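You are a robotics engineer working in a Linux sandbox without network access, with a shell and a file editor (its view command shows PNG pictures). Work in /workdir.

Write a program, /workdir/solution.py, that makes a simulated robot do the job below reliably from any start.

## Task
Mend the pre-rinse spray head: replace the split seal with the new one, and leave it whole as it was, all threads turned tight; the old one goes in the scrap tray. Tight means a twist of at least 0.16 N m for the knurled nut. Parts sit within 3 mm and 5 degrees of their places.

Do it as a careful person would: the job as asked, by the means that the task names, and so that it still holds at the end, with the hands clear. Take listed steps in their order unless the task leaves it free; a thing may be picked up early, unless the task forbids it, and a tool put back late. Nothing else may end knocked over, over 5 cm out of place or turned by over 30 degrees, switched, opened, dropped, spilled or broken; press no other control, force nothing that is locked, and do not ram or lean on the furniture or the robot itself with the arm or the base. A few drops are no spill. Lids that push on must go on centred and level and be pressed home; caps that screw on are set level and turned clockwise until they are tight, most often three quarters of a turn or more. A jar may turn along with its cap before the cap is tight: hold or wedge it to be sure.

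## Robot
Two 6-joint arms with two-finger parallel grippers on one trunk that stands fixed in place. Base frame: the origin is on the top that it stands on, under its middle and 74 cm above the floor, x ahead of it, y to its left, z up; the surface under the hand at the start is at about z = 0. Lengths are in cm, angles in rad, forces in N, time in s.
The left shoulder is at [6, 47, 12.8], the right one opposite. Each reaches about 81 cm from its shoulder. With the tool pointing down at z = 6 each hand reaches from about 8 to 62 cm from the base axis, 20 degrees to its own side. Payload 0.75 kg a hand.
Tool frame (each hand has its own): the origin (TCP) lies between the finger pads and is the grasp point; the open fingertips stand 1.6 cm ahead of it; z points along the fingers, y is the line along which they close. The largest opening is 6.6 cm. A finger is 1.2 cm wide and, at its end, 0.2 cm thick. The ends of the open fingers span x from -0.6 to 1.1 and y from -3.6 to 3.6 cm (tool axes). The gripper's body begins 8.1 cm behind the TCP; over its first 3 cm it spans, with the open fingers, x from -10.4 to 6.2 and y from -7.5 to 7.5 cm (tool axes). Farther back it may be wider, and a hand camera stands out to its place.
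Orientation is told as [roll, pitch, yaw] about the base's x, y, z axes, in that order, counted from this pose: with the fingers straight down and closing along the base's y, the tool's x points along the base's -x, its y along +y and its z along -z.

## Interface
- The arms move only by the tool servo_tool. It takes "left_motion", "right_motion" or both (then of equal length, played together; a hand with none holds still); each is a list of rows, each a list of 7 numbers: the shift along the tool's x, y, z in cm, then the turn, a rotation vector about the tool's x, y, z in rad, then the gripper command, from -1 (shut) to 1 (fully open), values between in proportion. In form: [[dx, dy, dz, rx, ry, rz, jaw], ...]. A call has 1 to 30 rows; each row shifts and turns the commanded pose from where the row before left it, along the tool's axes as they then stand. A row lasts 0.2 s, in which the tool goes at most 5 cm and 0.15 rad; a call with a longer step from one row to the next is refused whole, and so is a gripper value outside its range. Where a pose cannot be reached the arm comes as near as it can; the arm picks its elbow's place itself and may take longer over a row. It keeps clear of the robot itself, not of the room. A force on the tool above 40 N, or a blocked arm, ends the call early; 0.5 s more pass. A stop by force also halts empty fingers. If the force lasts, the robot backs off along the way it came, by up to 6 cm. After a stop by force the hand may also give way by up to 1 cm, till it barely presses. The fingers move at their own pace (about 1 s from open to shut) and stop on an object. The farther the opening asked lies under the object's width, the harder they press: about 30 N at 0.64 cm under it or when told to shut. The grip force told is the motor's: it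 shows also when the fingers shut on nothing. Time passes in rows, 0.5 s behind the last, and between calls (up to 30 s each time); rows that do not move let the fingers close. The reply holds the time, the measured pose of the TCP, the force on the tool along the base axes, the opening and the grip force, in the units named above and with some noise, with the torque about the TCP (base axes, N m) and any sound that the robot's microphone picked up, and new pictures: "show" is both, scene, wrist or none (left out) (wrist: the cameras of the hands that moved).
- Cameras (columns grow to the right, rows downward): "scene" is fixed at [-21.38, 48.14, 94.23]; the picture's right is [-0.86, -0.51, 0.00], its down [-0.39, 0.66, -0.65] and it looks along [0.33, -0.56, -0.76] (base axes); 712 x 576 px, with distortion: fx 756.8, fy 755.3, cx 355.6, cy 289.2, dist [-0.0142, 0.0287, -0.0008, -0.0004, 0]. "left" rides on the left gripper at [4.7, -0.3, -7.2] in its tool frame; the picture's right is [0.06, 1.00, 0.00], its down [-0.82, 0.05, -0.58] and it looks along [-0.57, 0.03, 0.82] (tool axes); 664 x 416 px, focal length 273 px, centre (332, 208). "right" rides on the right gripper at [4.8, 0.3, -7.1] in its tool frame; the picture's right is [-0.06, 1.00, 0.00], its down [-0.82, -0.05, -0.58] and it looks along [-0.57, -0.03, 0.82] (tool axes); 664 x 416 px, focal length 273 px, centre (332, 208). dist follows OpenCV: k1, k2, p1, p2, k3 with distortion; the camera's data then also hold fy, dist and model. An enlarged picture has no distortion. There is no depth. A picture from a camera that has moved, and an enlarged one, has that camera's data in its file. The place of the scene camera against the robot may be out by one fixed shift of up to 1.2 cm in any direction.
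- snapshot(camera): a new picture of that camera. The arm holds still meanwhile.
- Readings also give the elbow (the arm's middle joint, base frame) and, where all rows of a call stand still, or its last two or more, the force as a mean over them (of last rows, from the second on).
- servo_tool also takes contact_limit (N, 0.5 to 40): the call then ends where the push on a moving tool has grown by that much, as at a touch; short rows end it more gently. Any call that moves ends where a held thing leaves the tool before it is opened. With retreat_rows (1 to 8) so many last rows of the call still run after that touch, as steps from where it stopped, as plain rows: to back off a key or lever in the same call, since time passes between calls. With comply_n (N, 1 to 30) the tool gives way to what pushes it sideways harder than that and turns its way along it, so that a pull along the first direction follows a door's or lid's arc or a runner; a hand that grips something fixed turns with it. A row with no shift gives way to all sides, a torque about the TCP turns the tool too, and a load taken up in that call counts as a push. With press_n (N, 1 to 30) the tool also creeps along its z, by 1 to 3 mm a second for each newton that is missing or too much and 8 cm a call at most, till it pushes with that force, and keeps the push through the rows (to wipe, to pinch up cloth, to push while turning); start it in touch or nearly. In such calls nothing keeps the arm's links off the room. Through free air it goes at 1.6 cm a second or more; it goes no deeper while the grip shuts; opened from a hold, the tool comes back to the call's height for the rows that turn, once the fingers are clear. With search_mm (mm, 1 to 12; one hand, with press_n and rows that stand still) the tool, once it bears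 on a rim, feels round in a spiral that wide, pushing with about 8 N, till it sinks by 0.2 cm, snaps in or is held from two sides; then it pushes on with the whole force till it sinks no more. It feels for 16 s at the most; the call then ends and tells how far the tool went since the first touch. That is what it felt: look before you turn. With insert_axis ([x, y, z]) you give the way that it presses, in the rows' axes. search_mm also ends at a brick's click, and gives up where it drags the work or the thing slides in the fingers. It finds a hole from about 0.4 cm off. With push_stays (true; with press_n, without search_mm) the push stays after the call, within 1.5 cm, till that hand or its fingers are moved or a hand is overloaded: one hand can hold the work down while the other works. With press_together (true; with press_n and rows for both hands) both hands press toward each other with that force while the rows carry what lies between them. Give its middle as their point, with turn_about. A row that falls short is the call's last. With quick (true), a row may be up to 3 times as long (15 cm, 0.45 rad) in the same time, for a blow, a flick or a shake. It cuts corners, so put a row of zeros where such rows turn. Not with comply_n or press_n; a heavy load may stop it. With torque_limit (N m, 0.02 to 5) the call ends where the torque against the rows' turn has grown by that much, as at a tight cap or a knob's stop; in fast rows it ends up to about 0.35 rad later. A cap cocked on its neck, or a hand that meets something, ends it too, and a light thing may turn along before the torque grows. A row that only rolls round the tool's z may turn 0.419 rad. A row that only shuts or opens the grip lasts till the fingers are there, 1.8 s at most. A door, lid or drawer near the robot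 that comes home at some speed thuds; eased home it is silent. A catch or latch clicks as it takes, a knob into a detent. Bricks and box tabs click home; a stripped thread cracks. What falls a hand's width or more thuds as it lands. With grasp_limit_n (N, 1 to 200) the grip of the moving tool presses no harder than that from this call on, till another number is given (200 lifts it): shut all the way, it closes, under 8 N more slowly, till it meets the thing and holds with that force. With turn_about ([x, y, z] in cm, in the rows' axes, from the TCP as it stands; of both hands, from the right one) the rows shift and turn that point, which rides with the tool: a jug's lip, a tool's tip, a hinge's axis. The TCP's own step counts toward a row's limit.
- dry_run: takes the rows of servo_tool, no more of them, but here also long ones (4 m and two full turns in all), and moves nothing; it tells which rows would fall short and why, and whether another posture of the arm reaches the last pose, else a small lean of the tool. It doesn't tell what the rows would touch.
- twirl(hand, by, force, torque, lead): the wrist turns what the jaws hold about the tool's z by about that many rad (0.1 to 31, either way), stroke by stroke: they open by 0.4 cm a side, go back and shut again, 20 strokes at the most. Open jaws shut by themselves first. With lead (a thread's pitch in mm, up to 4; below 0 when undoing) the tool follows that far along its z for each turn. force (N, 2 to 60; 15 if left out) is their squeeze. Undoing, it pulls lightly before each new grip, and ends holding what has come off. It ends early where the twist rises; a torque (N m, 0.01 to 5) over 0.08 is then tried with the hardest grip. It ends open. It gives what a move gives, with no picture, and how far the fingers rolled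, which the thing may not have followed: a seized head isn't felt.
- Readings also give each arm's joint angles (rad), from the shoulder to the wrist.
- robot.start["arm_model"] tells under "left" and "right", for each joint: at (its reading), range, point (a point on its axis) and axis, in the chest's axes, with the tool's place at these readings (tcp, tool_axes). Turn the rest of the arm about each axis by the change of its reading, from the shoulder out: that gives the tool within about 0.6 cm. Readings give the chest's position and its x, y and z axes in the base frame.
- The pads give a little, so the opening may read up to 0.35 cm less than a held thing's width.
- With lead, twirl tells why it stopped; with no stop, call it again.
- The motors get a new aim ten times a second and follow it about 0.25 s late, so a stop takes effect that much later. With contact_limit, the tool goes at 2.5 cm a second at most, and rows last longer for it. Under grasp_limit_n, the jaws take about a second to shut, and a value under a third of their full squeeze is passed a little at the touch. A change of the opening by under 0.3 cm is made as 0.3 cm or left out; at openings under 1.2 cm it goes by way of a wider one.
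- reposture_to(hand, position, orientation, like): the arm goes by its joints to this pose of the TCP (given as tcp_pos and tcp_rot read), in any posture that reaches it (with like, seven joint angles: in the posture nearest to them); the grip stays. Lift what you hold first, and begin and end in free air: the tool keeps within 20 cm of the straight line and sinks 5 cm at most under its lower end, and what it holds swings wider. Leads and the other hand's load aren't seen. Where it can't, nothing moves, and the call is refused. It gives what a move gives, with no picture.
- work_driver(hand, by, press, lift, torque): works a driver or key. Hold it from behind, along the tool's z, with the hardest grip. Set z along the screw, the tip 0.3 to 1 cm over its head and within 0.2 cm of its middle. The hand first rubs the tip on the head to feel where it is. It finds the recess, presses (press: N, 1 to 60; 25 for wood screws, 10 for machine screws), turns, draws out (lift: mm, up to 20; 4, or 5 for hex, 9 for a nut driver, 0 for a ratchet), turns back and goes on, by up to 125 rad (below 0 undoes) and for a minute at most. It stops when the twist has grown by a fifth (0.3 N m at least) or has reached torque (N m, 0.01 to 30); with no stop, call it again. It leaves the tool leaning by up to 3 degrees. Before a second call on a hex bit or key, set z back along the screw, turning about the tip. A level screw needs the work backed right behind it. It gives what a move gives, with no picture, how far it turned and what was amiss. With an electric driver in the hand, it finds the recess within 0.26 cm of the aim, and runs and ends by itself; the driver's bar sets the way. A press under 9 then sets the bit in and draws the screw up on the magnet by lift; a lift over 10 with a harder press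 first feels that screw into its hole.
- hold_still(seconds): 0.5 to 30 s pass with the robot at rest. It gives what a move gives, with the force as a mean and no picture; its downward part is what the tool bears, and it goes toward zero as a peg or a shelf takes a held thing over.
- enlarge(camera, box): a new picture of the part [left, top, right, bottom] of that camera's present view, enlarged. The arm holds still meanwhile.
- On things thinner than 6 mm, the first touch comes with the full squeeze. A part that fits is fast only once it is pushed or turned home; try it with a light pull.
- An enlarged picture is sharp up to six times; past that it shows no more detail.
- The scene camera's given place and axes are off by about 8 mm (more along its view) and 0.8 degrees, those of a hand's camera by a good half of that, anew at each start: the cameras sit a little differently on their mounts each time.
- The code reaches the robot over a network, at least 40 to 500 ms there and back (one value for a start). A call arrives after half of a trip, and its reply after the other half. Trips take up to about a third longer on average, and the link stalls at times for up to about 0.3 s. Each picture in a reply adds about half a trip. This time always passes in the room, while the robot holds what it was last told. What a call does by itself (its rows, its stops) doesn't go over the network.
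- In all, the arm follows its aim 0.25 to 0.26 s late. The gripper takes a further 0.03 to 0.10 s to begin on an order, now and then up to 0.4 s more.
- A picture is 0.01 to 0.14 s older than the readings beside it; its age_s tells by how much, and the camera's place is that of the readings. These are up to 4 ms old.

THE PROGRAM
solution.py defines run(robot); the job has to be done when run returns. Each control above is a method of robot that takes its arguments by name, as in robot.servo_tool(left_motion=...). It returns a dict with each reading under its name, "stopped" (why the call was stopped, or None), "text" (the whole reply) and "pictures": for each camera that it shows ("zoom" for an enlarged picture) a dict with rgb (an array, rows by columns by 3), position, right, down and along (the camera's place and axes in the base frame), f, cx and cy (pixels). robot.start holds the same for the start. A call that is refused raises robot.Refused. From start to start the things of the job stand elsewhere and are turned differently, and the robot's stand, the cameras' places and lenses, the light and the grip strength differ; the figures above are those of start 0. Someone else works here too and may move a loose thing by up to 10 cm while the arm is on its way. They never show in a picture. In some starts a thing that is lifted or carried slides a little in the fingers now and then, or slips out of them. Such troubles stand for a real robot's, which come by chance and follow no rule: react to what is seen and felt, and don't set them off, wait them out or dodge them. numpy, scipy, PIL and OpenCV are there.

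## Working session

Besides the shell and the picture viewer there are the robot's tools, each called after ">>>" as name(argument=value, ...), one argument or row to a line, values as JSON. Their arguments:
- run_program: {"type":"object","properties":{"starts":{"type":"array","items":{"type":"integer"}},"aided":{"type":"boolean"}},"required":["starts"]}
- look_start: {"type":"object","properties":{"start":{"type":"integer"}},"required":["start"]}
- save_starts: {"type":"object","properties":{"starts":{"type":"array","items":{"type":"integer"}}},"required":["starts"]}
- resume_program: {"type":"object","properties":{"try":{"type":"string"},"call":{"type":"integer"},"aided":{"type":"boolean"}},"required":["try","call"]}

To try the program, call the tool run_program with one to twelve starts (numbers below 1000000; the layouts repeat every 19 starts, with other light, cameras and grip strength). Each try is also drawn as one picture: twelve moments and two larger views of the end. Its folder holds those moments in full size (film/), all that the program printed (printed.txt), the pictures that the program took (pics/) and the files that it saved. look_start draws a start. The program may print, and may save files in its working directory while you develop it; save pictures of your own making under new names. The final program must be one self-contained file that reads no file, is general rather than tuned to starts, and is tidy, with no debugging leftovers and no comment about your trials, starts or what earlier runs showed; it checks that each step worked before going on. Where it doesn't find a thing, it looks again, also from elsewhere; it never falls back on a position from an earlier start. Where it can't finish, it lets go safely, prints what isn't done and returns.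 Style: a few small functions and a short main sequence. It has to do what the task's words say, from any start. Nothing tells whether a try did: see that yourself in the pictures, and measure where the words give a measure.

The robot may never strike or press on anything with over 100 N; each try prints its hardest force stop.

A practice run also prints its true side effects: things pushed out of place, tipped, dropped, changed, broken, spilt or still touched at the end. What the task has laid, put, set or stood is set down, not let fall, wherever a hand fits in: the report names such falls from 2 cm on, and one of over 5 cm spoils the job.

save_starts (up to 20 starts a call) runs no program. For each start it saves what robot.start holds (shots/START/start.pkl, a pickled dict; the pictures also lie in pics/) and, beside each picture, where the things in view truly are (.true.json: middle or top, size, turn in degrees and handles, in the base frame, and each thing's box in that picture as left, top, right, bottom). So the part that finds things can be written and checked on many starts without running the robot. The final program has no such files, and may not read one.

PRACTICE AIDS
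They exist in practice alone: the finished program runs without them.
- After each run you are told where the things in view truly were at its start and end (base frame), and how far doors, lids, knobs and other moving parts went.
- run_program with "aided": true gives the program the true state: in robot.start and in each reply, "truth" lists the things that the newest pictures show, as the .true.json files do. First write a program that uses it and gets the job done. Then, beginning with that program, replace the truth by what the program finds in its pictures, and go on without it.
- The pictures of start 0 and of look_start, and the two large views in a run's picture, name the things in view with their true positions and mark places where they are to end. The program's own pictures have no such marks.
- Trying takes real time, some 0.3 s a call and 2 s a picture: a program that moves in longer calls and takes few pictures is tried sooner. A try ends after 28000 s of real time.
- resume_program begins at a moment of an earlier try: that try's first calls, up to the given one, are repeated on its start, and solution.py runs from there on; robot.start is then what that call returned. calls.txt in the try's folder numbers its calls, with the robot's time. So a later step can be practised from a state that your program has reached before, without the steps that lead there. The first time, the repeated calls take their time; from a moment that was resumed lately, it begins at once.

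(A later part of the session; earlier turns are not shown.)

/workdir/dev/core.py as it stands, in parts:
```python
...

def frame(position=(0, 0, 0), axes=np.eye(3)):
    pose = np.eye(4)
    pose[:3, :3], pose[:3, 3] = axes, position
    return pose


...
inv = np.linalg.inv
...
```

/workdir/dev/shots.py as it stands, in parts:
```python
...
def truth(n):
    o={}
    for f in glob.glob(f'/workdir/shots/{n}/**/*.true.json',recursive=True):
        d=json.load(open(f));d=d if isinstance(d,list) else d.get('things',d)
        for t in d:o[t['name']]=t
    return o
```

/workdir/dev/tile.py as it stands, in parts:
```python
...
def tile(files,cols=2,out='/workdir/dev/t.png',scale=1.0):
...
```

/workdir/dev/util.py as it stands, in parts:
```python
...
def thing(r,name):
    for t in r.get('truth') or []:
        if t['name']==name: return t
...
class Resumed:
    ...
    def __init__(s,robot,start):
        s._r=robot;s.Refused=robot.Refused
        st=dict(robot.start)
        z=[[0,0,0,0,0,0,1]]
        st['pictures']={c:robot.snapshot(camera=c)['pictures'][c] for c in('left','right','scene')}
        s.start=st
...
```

View /workdir/dev/t.png

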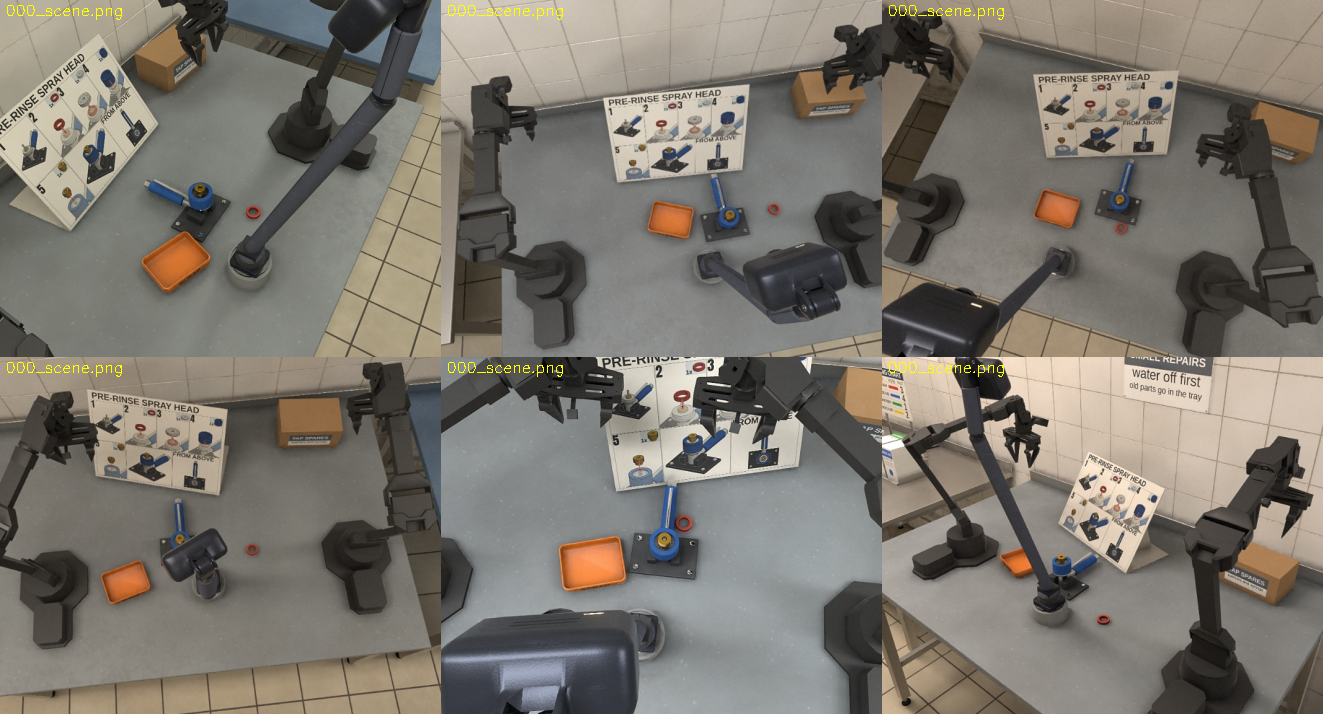

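```bash
mkdir -p /workdir/src; cd /workdir; cat > src/a_geometry.py <<'E'
"""Mend the pre-rinse spray head: strip it, swap the seal and build it up again.

Lengths are in cm and angles in rad. Poses are 4 x 4 matrices in the base frame.
"""
import cv2
import numpy as np
from numpy.linalg import inv, norm
from scipy.ndimage import map_coordinates
from scipy.spatial.transform import Rotation

UP = np.array([0.0, 0.0, 1.0])
DOWN = np.diag([-1.0, 1.0, -1.0])
TIP = 1.6                # fingertips ahead of the TCP
PAD = 0.3                # middle of a fingertip along the tool's x
FOREHAND = 20.2          # wrist to TCP
REACH = 58.8             # shoulder to wrist, with some bend left in the elbow
TRAVEL = 16.0            # TCP height at which a held part clears the spray head
SLACK = np.array([0.0017, 0.013, 0.003, 0, 0, 0])    # half the dead band of each joint
STUD_TOP = 10.2
NUT_FREE = 0.8           # the nut leaves its thread this far above its seat
LEAD = 0.125             # rise of the nut in one turn
STROKE = 2.6             # turn of the wrist in one stroke
TWIST = 0.3              # N m as read; the wrist's own friction is part of it


class Retry(Exception):
    """A step went amiss and can be begun afresh."""


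class GiveUp(Exception):
    """The job can't be finished."""


# ---------------------------------------------------------------- geometry
def frame(position=(0, 0, 0), axes=np.eye(3)):
    pose = np.eye(4)
    pose[:3, :3], pose[:3, 3] = axes, position
    return pose


def turn(vector):
    return Rotation.from_rotvec(vector).as_matrix()


def level(place, z, yaw=0.0):
    return frame((place[0], place[1], z), turn(UP * yaw))


def heading(pose):
    return np.arctan2(-pose[0, 1], pose[1, 1])


def apply(pose, points):
    return np.asarray(points) @ pose[:3, :3].T + pose[:3, 3]


def gap(start, end):
    """The shift and the turn, in base axes, that lead from one pose to another."""
    return np.r_[end[:3, 3] - start[:3, 3], Rotation.from_matrix(end[:3, :3] @ start[:3, :3].T).as_rotvec()]


def shifted(pose, step):
    step = np.r_[step, 0, 0, 0]
    return frame(pose[:3, 3] + step[:3], turn(step[3:6]) @ pose[:3, :3])


def apart(one, other):
    return norm(one[:2, 3] - other[:2, 3])


def square(middle, half, cell):
    steps = np.arange(-half, half + cell / 2, cell)
    return np.stack(np.meshgrid(steps, steps, 0), axis=-1)[:, :, 0] + middle


def hover(place, z=TRAVEL, yaw=0.0):
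    return level(place, z, yaw) @ frame(axes=DOWN)


# ---------------------------------------------------------------- shapes
# An edge is a row of nine numbers: a point, the tangent there and the way out of the thing.
def line(start, end, outward, count):
    start, end = np.array(start, float), np.array(end, float)
    return np.hstack([np.linspace(start, end, count), np.tile(end - start, (count, 1)), np.tile(outward, (count, 1))])


def circle(radius, z, count=48):
    angle = np.arange(count) * 2 * np.pi / count
    radial = np.c_[np.cos(angle), np.sin(angle), 0 * angle]
    return np.hstack([radial * radius + UP * z, np.cross(UP, radial), radial])


def barrel(eye, radius, low, high, count=48, sides=0):
    """The silhouette of a cylinder round the z axis."""
    rim = circle(radius, 0, count)
    facing = rim[:, 6:] @ eye > radius
    rim[:, 2] = np.where(facing == (eye[2] > (low + high) / 2), low, high)
    edges, distance = [rim], norm(eye[:2])
    for sign in (-1, 1) if sides and distance > radius else ():
        angle = np.arctan2(eye[1], eye[0]) + sign * np.arccos(radius / distance)
        radial = np.array([np.cos(angle), np.sin(angle), 0])
        edges.append(line(radial * radius + UP * low, radial * radius + UP * high, radial, sides + 2)[1:-1])
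    return np.vstack(edges)


def slab(eye, half_x, half_y, low, high, corner):
    """The silhouette of a flat box, short of its corners."""
    edges = []
    for normal in np.array([(1, 0, 0), (-1, 0, 0), (0, 1, 0), (0, -1, 0)]):
        half, length = (half_x, half_y - corner) if normal[0] else (half_y, half_x - corner)
        middle = normal * half + UP * (low if eye @ normal > half else high)
        along = np.cross(UP, normal) * length
        edges.append(line(middle - along, middle + along, normal, int(4 * length)))
    return np.vstack(edges)


def behind(eye, points, radius, low, high):
    """Which points a cylinder round the z axis hides from the eye."""
    share = (np.linspace(low, high, 7)[:, None] - points[:, 2]) / (eye[2] - points[:, 2])
    crossing = points[:, :2] + share[..., None] * (eye[:2] - points[:, :2])
    return (norm(crossing, axis=2) < radius).any(axis=0)


def finger_outline(width):
    near, far = np.array([0.792, width / 2, TIP]), np.array([-0.173, width / 2, TIP])
    inner, outer = np.array([-0.353, 0.1, -1]), np.array([0.208, 0.417, -1])
    back = near + [0, 0.2, 0]
    one = np.vstack([line(far + [0.15, 0, 0], near - [0.15, 0, 0], (0, -1, 0), 8),
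                     line(far + 0.2 * inner, far + 3 * inner, (-1, -1, 0), 14),
                     line(back + 0.2 * outer, back + 2.2 * outer, (1, 0, 0), 12)])
    return [("dark", np.vstack([one, one * np.tile([1, -1, 1], 3)]))]


def patch(back, x_from, x_to, y_from, y_to):
    """Points of the tool frame on a cross-section this far behind the fingertips."""
    xs, ys = (np.linspace(a, b, 2 + int((b - a) / 1.2)) for a, b in ((x_from, x_to), (y_from, y_to)))
    return np.array([(x, y, TIP - back) for x in xs for y in ys])


def finger_points(width):
    cuts = ((0, -0.2, 0.8, 0.2), (1, -0.55, 1, 0.65), (2, -0.9, 1.25, 1.05), (3, -1.25, 1.45, 1.5),
            (4, -1.7, 1.7, 1.9), (5, -2.2, 2.1, 2.3), (6, -3, 2.6, 2.7), (7, -3.7, 3.2, 2.8))
    return np.vstack([patch(back, a, b, width / 2 + back / 10, width / 2 + thick) for back, a, b, thick in cuts])


def hand_points(width):
    half = np.vstack([finger_points(width), patch(8.5, -3.7, 3.7, 0, 7.6),
                      patch(8.3, 4, 6.2, 0, 1.6), patch(10, -10.4, -3.7, 0, 2.5)])
    return np.vstack([half, half * [1, -1, 1]])


def room(points, blocks):
    """Least distance of sets of points from blocks (pose, half length, half width, rounding, height)."""
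    least = np.inf
    for pose, half_x, half_y, rounding, height in blocks:
        local = apply(inv(pose), points)
        beside = norm(np.maximum(np.abs(local[..., :2]) - (half_x, half_y), 0), axis=-1) - rounding
        least = np.minimum(least, np.maximum(beside, local[..., 2] - height).min(axis=-1))
    return least


# ---------------------------------------------------------------- things
class Part:
    """A round part, with its origin in the middle of its underside."""
    yaws = (0.0,)

    def __init__(self, name, colour, radius, bore, height, seat, entry, grip, squeeze, neck=0.0):
        self.name, self.colour, self.radius, self.bore, self.height = name, colour, radius, bore, height
        self.seat, self.entry = seat, entry    # height of the underside when fitted, and where the fit begins
        self.grip, self.squeeze, self.neck = grip, squeeze, neck
        self.pose = None

    def outline(self, eye):
        hole = circle(self.bore, self.height, 16 + 8 * int(2 * self.bore)) * np.repeat([1, 1, -1], 3)
        if self.colour == "chrome":
            return [(self.colour, np.vstack([circle(self.radius, self.height), hole]))]
        lip = hole[hole[:, 6:] @ eye <= 0]
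        return [(self.colour, np.vstack([barrel(eye, self.radius, self.neck, self.height), lip]))]

    def hull(self):
        return np.vstack([circle(self.radius, z, 16)[:, :3] for z in (0, self.height)])

    def blocks(self):
        return [(self.pose, 0, 0, self.radius, self.height)]


class Tray:
    name, colour, height, floor = "scrap tray", "orange", 2.5, 0.4
    yaws = np.arange(-8, 8) * np.pi / 16
    pose = None

    def outline(self, eye):
        return [(self.colour, slab(eye, 6.5, 5.0, 1.2, self.height, 1.2))]

    def blocks(self):
        return [(self.pose, 6.5, 5.0, 0, self.height)]


class Head:
    """The spray head in its vice: origin on the bench under the stud, handle along x."""
    handle = frame((0, 0, 2.638), turn([0, np.pi / 2, 0]))
    pose = None

    def outline(self, eye):
        plate = slab(eye, 4.5, 7.0, 0, 0.638, 0.4)
        plate = plate[(plate[:, 0] < 0) | (np.abs(plate[:, 1]) > 2.2)]
        grip = barrel(apply(inv(self.handle), eye), 1.385, 5.21, 14.84, 16, 16)
        grip = (grip.reshape(-1, 3, 3) @ self.handle[:3, :3].T).reshape(-1, 9) + np.r_[self.handle[:3, 3], np.zeros(6)]
        grip = grip[np.abs(grip[:, 7]) > 0.5]
        return [(colour, edges[~behind(eye, edges[:, :3], 3.1, 5.5, 9.6)])
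                for colour, edges in (("dark", plate), ("blue", grip))]

    def blocks(self):
        along = self.pose @ frame((8.5, 0, 0))
        return [(self.pose, 4.5, 7, 0, 1), (self.pose, 2.2, 3.1, 0, 5), (self.pose, 0, 0, 2.9, 9.5),
                (self.pose, 0, 0, 1.3, 11), (along, 6.5, 0, 1.4, 4), (along, 6.5, 0, 0.6, 7.2)]


E
cat > src/b_pictures.py <<'E'
# ---------------------------------------------------------------- pictures
class Picture:
    def __init__(self, data):
        self.rgb = cv2.GaussianBlur(data["rgb"].astype(np.float32), (0, 0), 0.7)
        red, green, blue = cv2.split(self.rgb)
        dark = -np.log(self.rgb.mean(axis=2) + 8)
        self.maps = {"dark": dark, "chrome": dark, "blue": (blue - red) / 110, "brass": (green - blue) / 100,
                     "red": (red - green) / 160, "orange": (red - blue) / 250}
        self.focal = np.array([data["f"], data.get("fy", data["f"])])
        self.centre = np.array([data["cx"], data["cy"]]) - 0.5
        axes = Rotation.from_matrix(np.c_[data["right"], data["down"], data["along"]]).as_matrix()
        self.pose = frame(data["position"], axes)
        self.free = np.zeros(dark.shape, np.uint8)
        self.free[4:-4, 4:-4] = 1

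    def project(self, points):
        local = apply(inv(self.pose), points)
        return local[..., :2] / np.maximum(local[..., 2:], 0.1) * self.focal + self.centre

    @staticmethod
    def read(layer, pixels, order=1):
        return map_coordinates(layer, [pixels[..., 1], pixels[..., 0]], order=order, mode="nearest")

    def blank(self, points, margin=3):
        """Leave the hull of these points out of all later searches."""
        hull = cv2.convexHull(np.clip(self.project(points), -5000, 5000).astype(np.int32))
        cv2.fillConvexPoly(self.free, hull, 0)
        cv2.polylines(self.free, [hull], True, 0, 2 * margin)

    def bare(self, points, around):
        """Which points show plain bench, judged by the bench around a place."""
        usual, seen = (np.log(np.stack([self.read(layer, pixels) for layer in cv2.split(self.rgb)], axis=-1) + 8)
                       for pixels in (self.project(square(around, 20, 1)), self.project(points)))
        inside = self.read(self.free, self.project(square(around, 20, 1)), 0) > 0
        change = seen - np.median(usual[inside], axis=0)
        return (np.ptp(change, axis=-1) < 0.2) & (np.abs(change.mean(axis=-1)) < 0.4)

    def trace(self, pose, edges):
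        """Pixels and outward unit normals of a shape's edges."""
        pixels, along, out = (self.project(apply(pose, edges[:, :3] + step))
                              for step in (0, 0.002 * edges[:, 3:6], 0.01 * edges[:, 6:]))
        normal = (along - pixels)[:, ::-1] * [1, -1]
        normal /= norm(normal, axis=1, keepdims=True) + 1e-12
        return pixels, normal * np.sign(((out - pixels) * normal).sum(axis=1, keepdims=True))

    def find_edges(self, colour, pixels, normal, reach):
        """How far along each normal the colour ends, and whether it plainly does."""
        steps = np.arange(-reach - 1, reach + 1.1, 0.5)
        scan = pixels[:, None] + steps[:, None] * normal[:, None]
        across = normal[:, None, ::-1] * [1, -1]
        profile = np.mean([self.read(self.maps[colour], scan + side * across) for side in (-1.5, 0, 1.5)], axis=0)
        drop, steps = profile[:, :-4] - profile[:, 4:], steps[2:-2]
        drop = (np.abs(drop) if colour == "chrome" else drop) * self.read(self.free, scan[:, 2:-2], 0)
        best = np.argmax(drop * np.exp(-0.5 * (steps / reach) ** 2), axis=1).clip(1, len(steps) - 2)
        before, peak, after = (drop[np.arange(len(best)), best + k] for k in (-1, 0, 1))
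        fine = np.clip(0.25 * (before - after) / np.minimum(before - 2 * peak + after, -1e-6), -0.5, 0.5)
        return steps[best] + fine, peak > 0.06

    def fit(self, outline, guess, spread, reaches=(10, 6, 4, 3, 3)):
        """Lay an outline on the picture; spread tells how far (xy, z, tilt, yaw) may be off the guess.

        Gives the pose and the share of the outline that was found there.
        """
        pose, weight = guess, np.repeat(spread, [2, 1, 2, 1]) ** -2.0
        for reach in reaches:
            sets = [(colour, edges, *self.trace(pose, edges))
                    for colour, edges in outline(apply(inv(pose), self.pose[:3, 3])) if len(edges)]
            edges, pixels, normal = (np.vstack([each[k] for each in sets]) for k in (1, 2, 3))
            offset, plain = map(np.concatenate, zip(*(self.find_edges(c, p, n, reach) for c, _, p, n in sets)))
            visible = self.read(self.free, pixels, 0) > 0
            slope = np.array([((self.project(apply(shifted(pose, step), edges[:, :3])) - pixels) * normal).sum(axis=1)
                              for step in 1e-4 * np.eye(6)]).T / 1e-4
            step, prior = np.zeros(6), gap(pose, guess)
            for scale in np.geomspace(reach, max(0.4, reach / 8), 6):
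                trust = (plain & visible) / (1 + ((offset - slope @ step) / scale) ** 2) / max(0.7, scale) ** 2
                step = np.linalg.solve(slope.T @ (trust[:, None] * slope) + np.diag(weight),
                                       slope.T @ (trust * offset) + weight * prior)
            pose = shifted(pose, step)
        found = plain & visible & (np.abs(offset - slope @ step) < 1.2)
        return pose, found.sum() / max(visible.sum(), 0.4 * len(found))

    def guesses(self, thing, middle, half, count=4, cell=0.125):
        """The likeliest poses, with scores, of a thing that lies level within a square."""
        grid = square(np.add(middle, UP * thing.height), half + 8, cell)
        pixels = self.project(grid)
        rise_y, rise_x = np.gradient(cv2.GaussianBlur(self.read(self.maps[thing.colour], pixels), (0, 0), 1.2))
        field = -(rise_x + 1j * rise_y)
        strength = np.abs(field) * self.read(self.free, pixels, 0)
        power = 2 if thing.colour == "chrome" else 1
        field = np.exp(1j * power * np.angle(field)) * strength / (strength + 0.03)
        found = []
        for yaw in thing.yaws:
            stencil = self.stencil(thing, level(middle, middle[2], yaw), cell, power)
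            score = sum(cv2.filter2D(take(field), -1, take(stencil), borderType=cv2.BORDER_CONSTANT)
                        for take in (np.real, np.imag))
            score[np.abs(grid - middle)[..., :2].max(axis=2) > half] = 0
            for _ in range(count):
                best = np.unravel_index(score.argmax(), score.shape)
                found.append((score[best], level(grid[best], middle[2], yaw)))
                score[norm(grid - grid[best], axis=2) < 1.5] = 0
        return sorted(found, key=lambda each: -each[0])[:count]

    def stencil(self, thing, pose, cell, power):
        """The thing's outline as it falls on the plane of its top, as a kernel of directions."""
        eye = apply(inv(pose), self.pose[:3, 3])
        edges = np.vstack([edges for _, edges in thing.outline(eye)])
        flat = eye + (edges[:, :3] - eye) * (eye[2] - thing.height) / (eye[2] - edges[:, 2:3])
        cells = np.round(flat @ pose[:2, :3].T / cell).astype(int)
        size = np.abs(cells).max()
        kernel = np.zeros((2 * size + 1, 2 * size + 1), complex)
        np.add.at(kernel, (cells[:, 1] + size, cells[:, 0] + size), (edges[:, 6:] @ pose[:2, :3].T @ [1, 1j]) ** power)
        return kernel / len(edges)

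    def find(self, thing, middle, half, doubt=0.03):
        """The pose of a thing that lies within a square, or None."""
        fits = [(score, *self.fit(thing.outline, guess, (1, 0.6, doubt, 0.1), (6, 4, 3, 3)))
                for score, guess in self.guesses(thing, middle, half) if score > 0.2]
        _, pose, match = max(fits, key=lambda each: each[0] * each[2], default=(0, None, 0))
        return pose if match > 0.6 else None

    def find_head(self, ring, middle, half):
        """The pose of the whole spray head: its bumper ring with the blue handle beside it."""
        best, pose = 0.1, None
        for score, guess in self.guesses(ring, np.add(middle, UP * ring.seat), half, 6):
            for yaw in np.arange(-np.pi, np.pi, 0.05):
                head = level(guess[:3, 3], 0, yaw)
                blue = [self.read(self.maps["blue"], self.project(apply(head, [(x, y, 3) for x in range(7, 15)])))
                        for y in (-1, -0.5, 0.5, 1, -3, 3)]
                merit = score * (np.mean(blue[:4]) - np.mean(blue[4:]))
                if merit > best:
                    best, pose = merit, head
        return pose


E
cat > dev/off.py <<'E'
import sys;sys.path.insert(0,'/workdir')
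exec(''.join(open(f'/workdir/src/{f}.py').read() for f in('a_geometry','b_pictures')))
from dev.geo import load
from dev.tile import tile
from dev.shots import *
np.set_printoptions(precision=2,suppress=True,linewidth=200)
nut=Part("knurled nut","brass",1.25,0.45,2.1,8.9,10.2,1.0,200,0.8)
ring=Part("bumper ring","blue",2.88,1.94,3.36,6.07,8.9,1.45,15)
face=Part("spray face","chrome",2.3,0.53,1.0,7.9,10.2,.25,15)
old=Part("split seal","dark",1.8,1.17,.9,7.0,7.8,.25,8)
new=Part("new seal","red",1.8,1.17,.9,7.0,7.8,.25,8)
tray=Tray();head=Head()
def draw(p,outline,pose,im=None,col=(0,255,0),k=1):
    im=cv2.resize(p.rgb[...,::-1].clip(0,255).astype(np.uint8),None,fx=k,fy=k,interpolation=cv2.INTER_CUBIC) if im is None else im
    for _,e in outline(apply(inv(pose),p.pose[:3,3])):
        for u in (p.project(apply(pose,e[:,:3]))+.5)*k-.5: cv2.circle(im,tuple(np.round(u).astype(int)),1 if k>1 else 0,col,-1)
    return im
E
cat > dev/s1.py <<'E'
from dev.off import *
import time
for n in map(int,sys.argv[1:] or range(19)):
    t=truth(n);p=Picture(start(n)['pictures']['scene']);t0=time.time()
    m=np.array([22,0,0.]);H=p.find_head(ring,m,30)
    o=f'{n:2d} '
    o+='head '+(str(H[:2,3]-t['bumper ring']['centre'][:2])+' %5.1f'%np.degrees(heading(H)) if H is not None else 'NONE')
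    g=p.guesses(ring,m+UP*6.07,30,3);o+=' '+str(np.array([s for s,_ in g]))
    for th,key in((new,'new seal'),(tray,'spray scrap')):
        P=p.find(th,m,35);c=np.array(t[key].get('centre',t[key].get('top')))
        g=p.guesses(th,m,35,3)
        o+=f' | {th.name[:4]} '+(str(P[:2,3]-c[:2]) if P is not None else 'NONE')+' '+str(np.array([s for s,_ in g]))+' %.2f'%p.fit(th.outline,g[0][1],(1,.6,.03,.1),(6,4,3,3))[1]
    print(o,'%.1f'%(time.time()-t0))
E
python3 -m dev.s1
```

```text
 0 head [ 0.12 -0.62]   3.3 [0.78 0.34 0.34] | new  [ 0.37 -1.13] [0.75 0.36 0.28] 0.92 | scra [-0.17 -0.87] [0.7  0.54 0.39] 0.99 5.3
 1 head [-1.62 -1.  ]   0.5 [0.45 0.33 0.24] | new  [-1.26 -1.05] [0.72 0.32 0.3 ] 1.00 | scra [-1.97 -1.29] [0.62 0.6  0.36] 1.00 4.8
 2 head [-0.25 -1.5 ]  -2.4 [0.78 0.28 0.28] | new  [-0.37 -1.85] [0.74 0.39 0.35] 1.00 | scra [-0.05 -1.91] [0.71 0.44 0.43] 1.00 4.6
 3 head [ 0.25 -0.62]   0.5 [0.83 0.43 0.36] | new  [ 0.46 -0.67] [0.78 0.36 0.3 ] 0.83 | scra [ 0.32 -0.55] [0.7  0.59 0.42] 0.79 4.8
 4 head [ 1.25 -0.62]   0.5 [0.81 0.27 0.25] | new  [ 1.51 -0.68] [0.8  0.33 0.28] 1.00 | scra [ 1.24 -0.68] [0.67 0.45 0.43] 0.99 4.6
 5 head [1.88 0.25]   3.3 [0.8  0.4  0.26] | new  [ 1.99 -0.23] [0.76 0.41 0.33] 0.89 | scra [1.98 0.14] [0.72 0.51 0.43] 1.00 4.4
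 6 head [-1.12  0.88]   0.5 [0.79 0.3  0.28] | new  [-1.41  1.16] [0.74 0.4  0.34] 1.00 | scra [-1.22  0.93] [0.62 0.61 0.38] 1.00 4.3
 7 head [1.5 1.5]  -2.4 [0.81 0.28 0.27] | new  [1.44 1.86] [0.76 0.33 0.28] 1.00 | scra [1.97 1.68] [0.71 0.46 0.41] 1.00 4.6
 8 head [ 0.88 -0.75]  -2.4 [0.82 0.29 0.26] | new  [ 1.31 -1.16] [0.79 0.33 0.29] 0.97 | scra [ 0.52 -0.67] [0.56 0.5  0.4 ] 0.89 4.5
 9 head [-0.75  0.5 ]   0.5 [0.81 0.29 0.25] | new  [-0.63  0.37] [0.76 0.32 0.26] 1.00 | scra [-0.61  0.43] [0.71 0.49 0.43] 1.00 4.8
10 head [0.  1.5]   0.5 [0.75 0.3  0.26] | new  [0.09 1.22] [0.71 0.32 0.3 ] 1.00 | scra [-0.36  1.31] [0.68 0.41 0.4 ] 1.00 4.9
11 head [-0.5  0.5]   0.5 [0.81 0.27 0.24] | new  [-0.51  0.67] [0.82 0.37 0.29] 0.89 | scra [-0.1   0.25] [0.7  0.57 0.4 ] 1.00 5.1
12 head [ 0.75 -0.5 ]  -2.4 [0.84 0.26 0.24] | new  [ 0.84 -0.65] [0.81 0.41 0.29] 1.00 | scra [ 0.75 -0.56] [0.74 0.45 0.43] 1.00 4.8
13 head [-1.12 -0.12] 160.9 [0.79 0.3  0.26] | new  [-1.04 -0.26] [0.81 0.35 0.3 ] 1.00 | scra [-1.38 -0.46] [0.7  0.56 0.43] 1.00 4.9
14 head [-1.88 -1.62]   0.5 [0.81 0.33 0.27] | new  [-1.87 -1.82] [0.76 0.34 0.28] 1.00 | scra [-2.01 -2.08] [0.68 0.51 0.41] 1.00 4.6
15 head [1.25 1.25]   0.5 [0.8  0.33 0.24] | new  [0.95 1.17] [0.75 0.35 0.29] 1.00 | scra [1.25 1.12] [0.56 0.48 0.36] 1.00 4.4
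16 head [ 1.38 -1.25]   0.5 [0.81 0.35 0.31] | new  [ 1.86 -1.32] [0.77 0.36 0.29] 1.00 | scra [ 1.5  -1.28] [0.76 0.46 0.44] 1.00 4.4
17 head [-2.12 -2.25]   0.5 [0.54 0.35 0.28] | new  [-0.97 -0.81] [0.64 0.26 0.25] 0.69 | scra NONE [0.35 0.32 0.3 ] 0.56 4.9
18 head [0.   0.38]   3.3 [0.77 0.29 0.26] | new  [0.04 0.15] [0.74 0.32 0.26] 1.00 | scra [0.03 0.36] [0.72 0.44 0.44] 1.00 4.5
```

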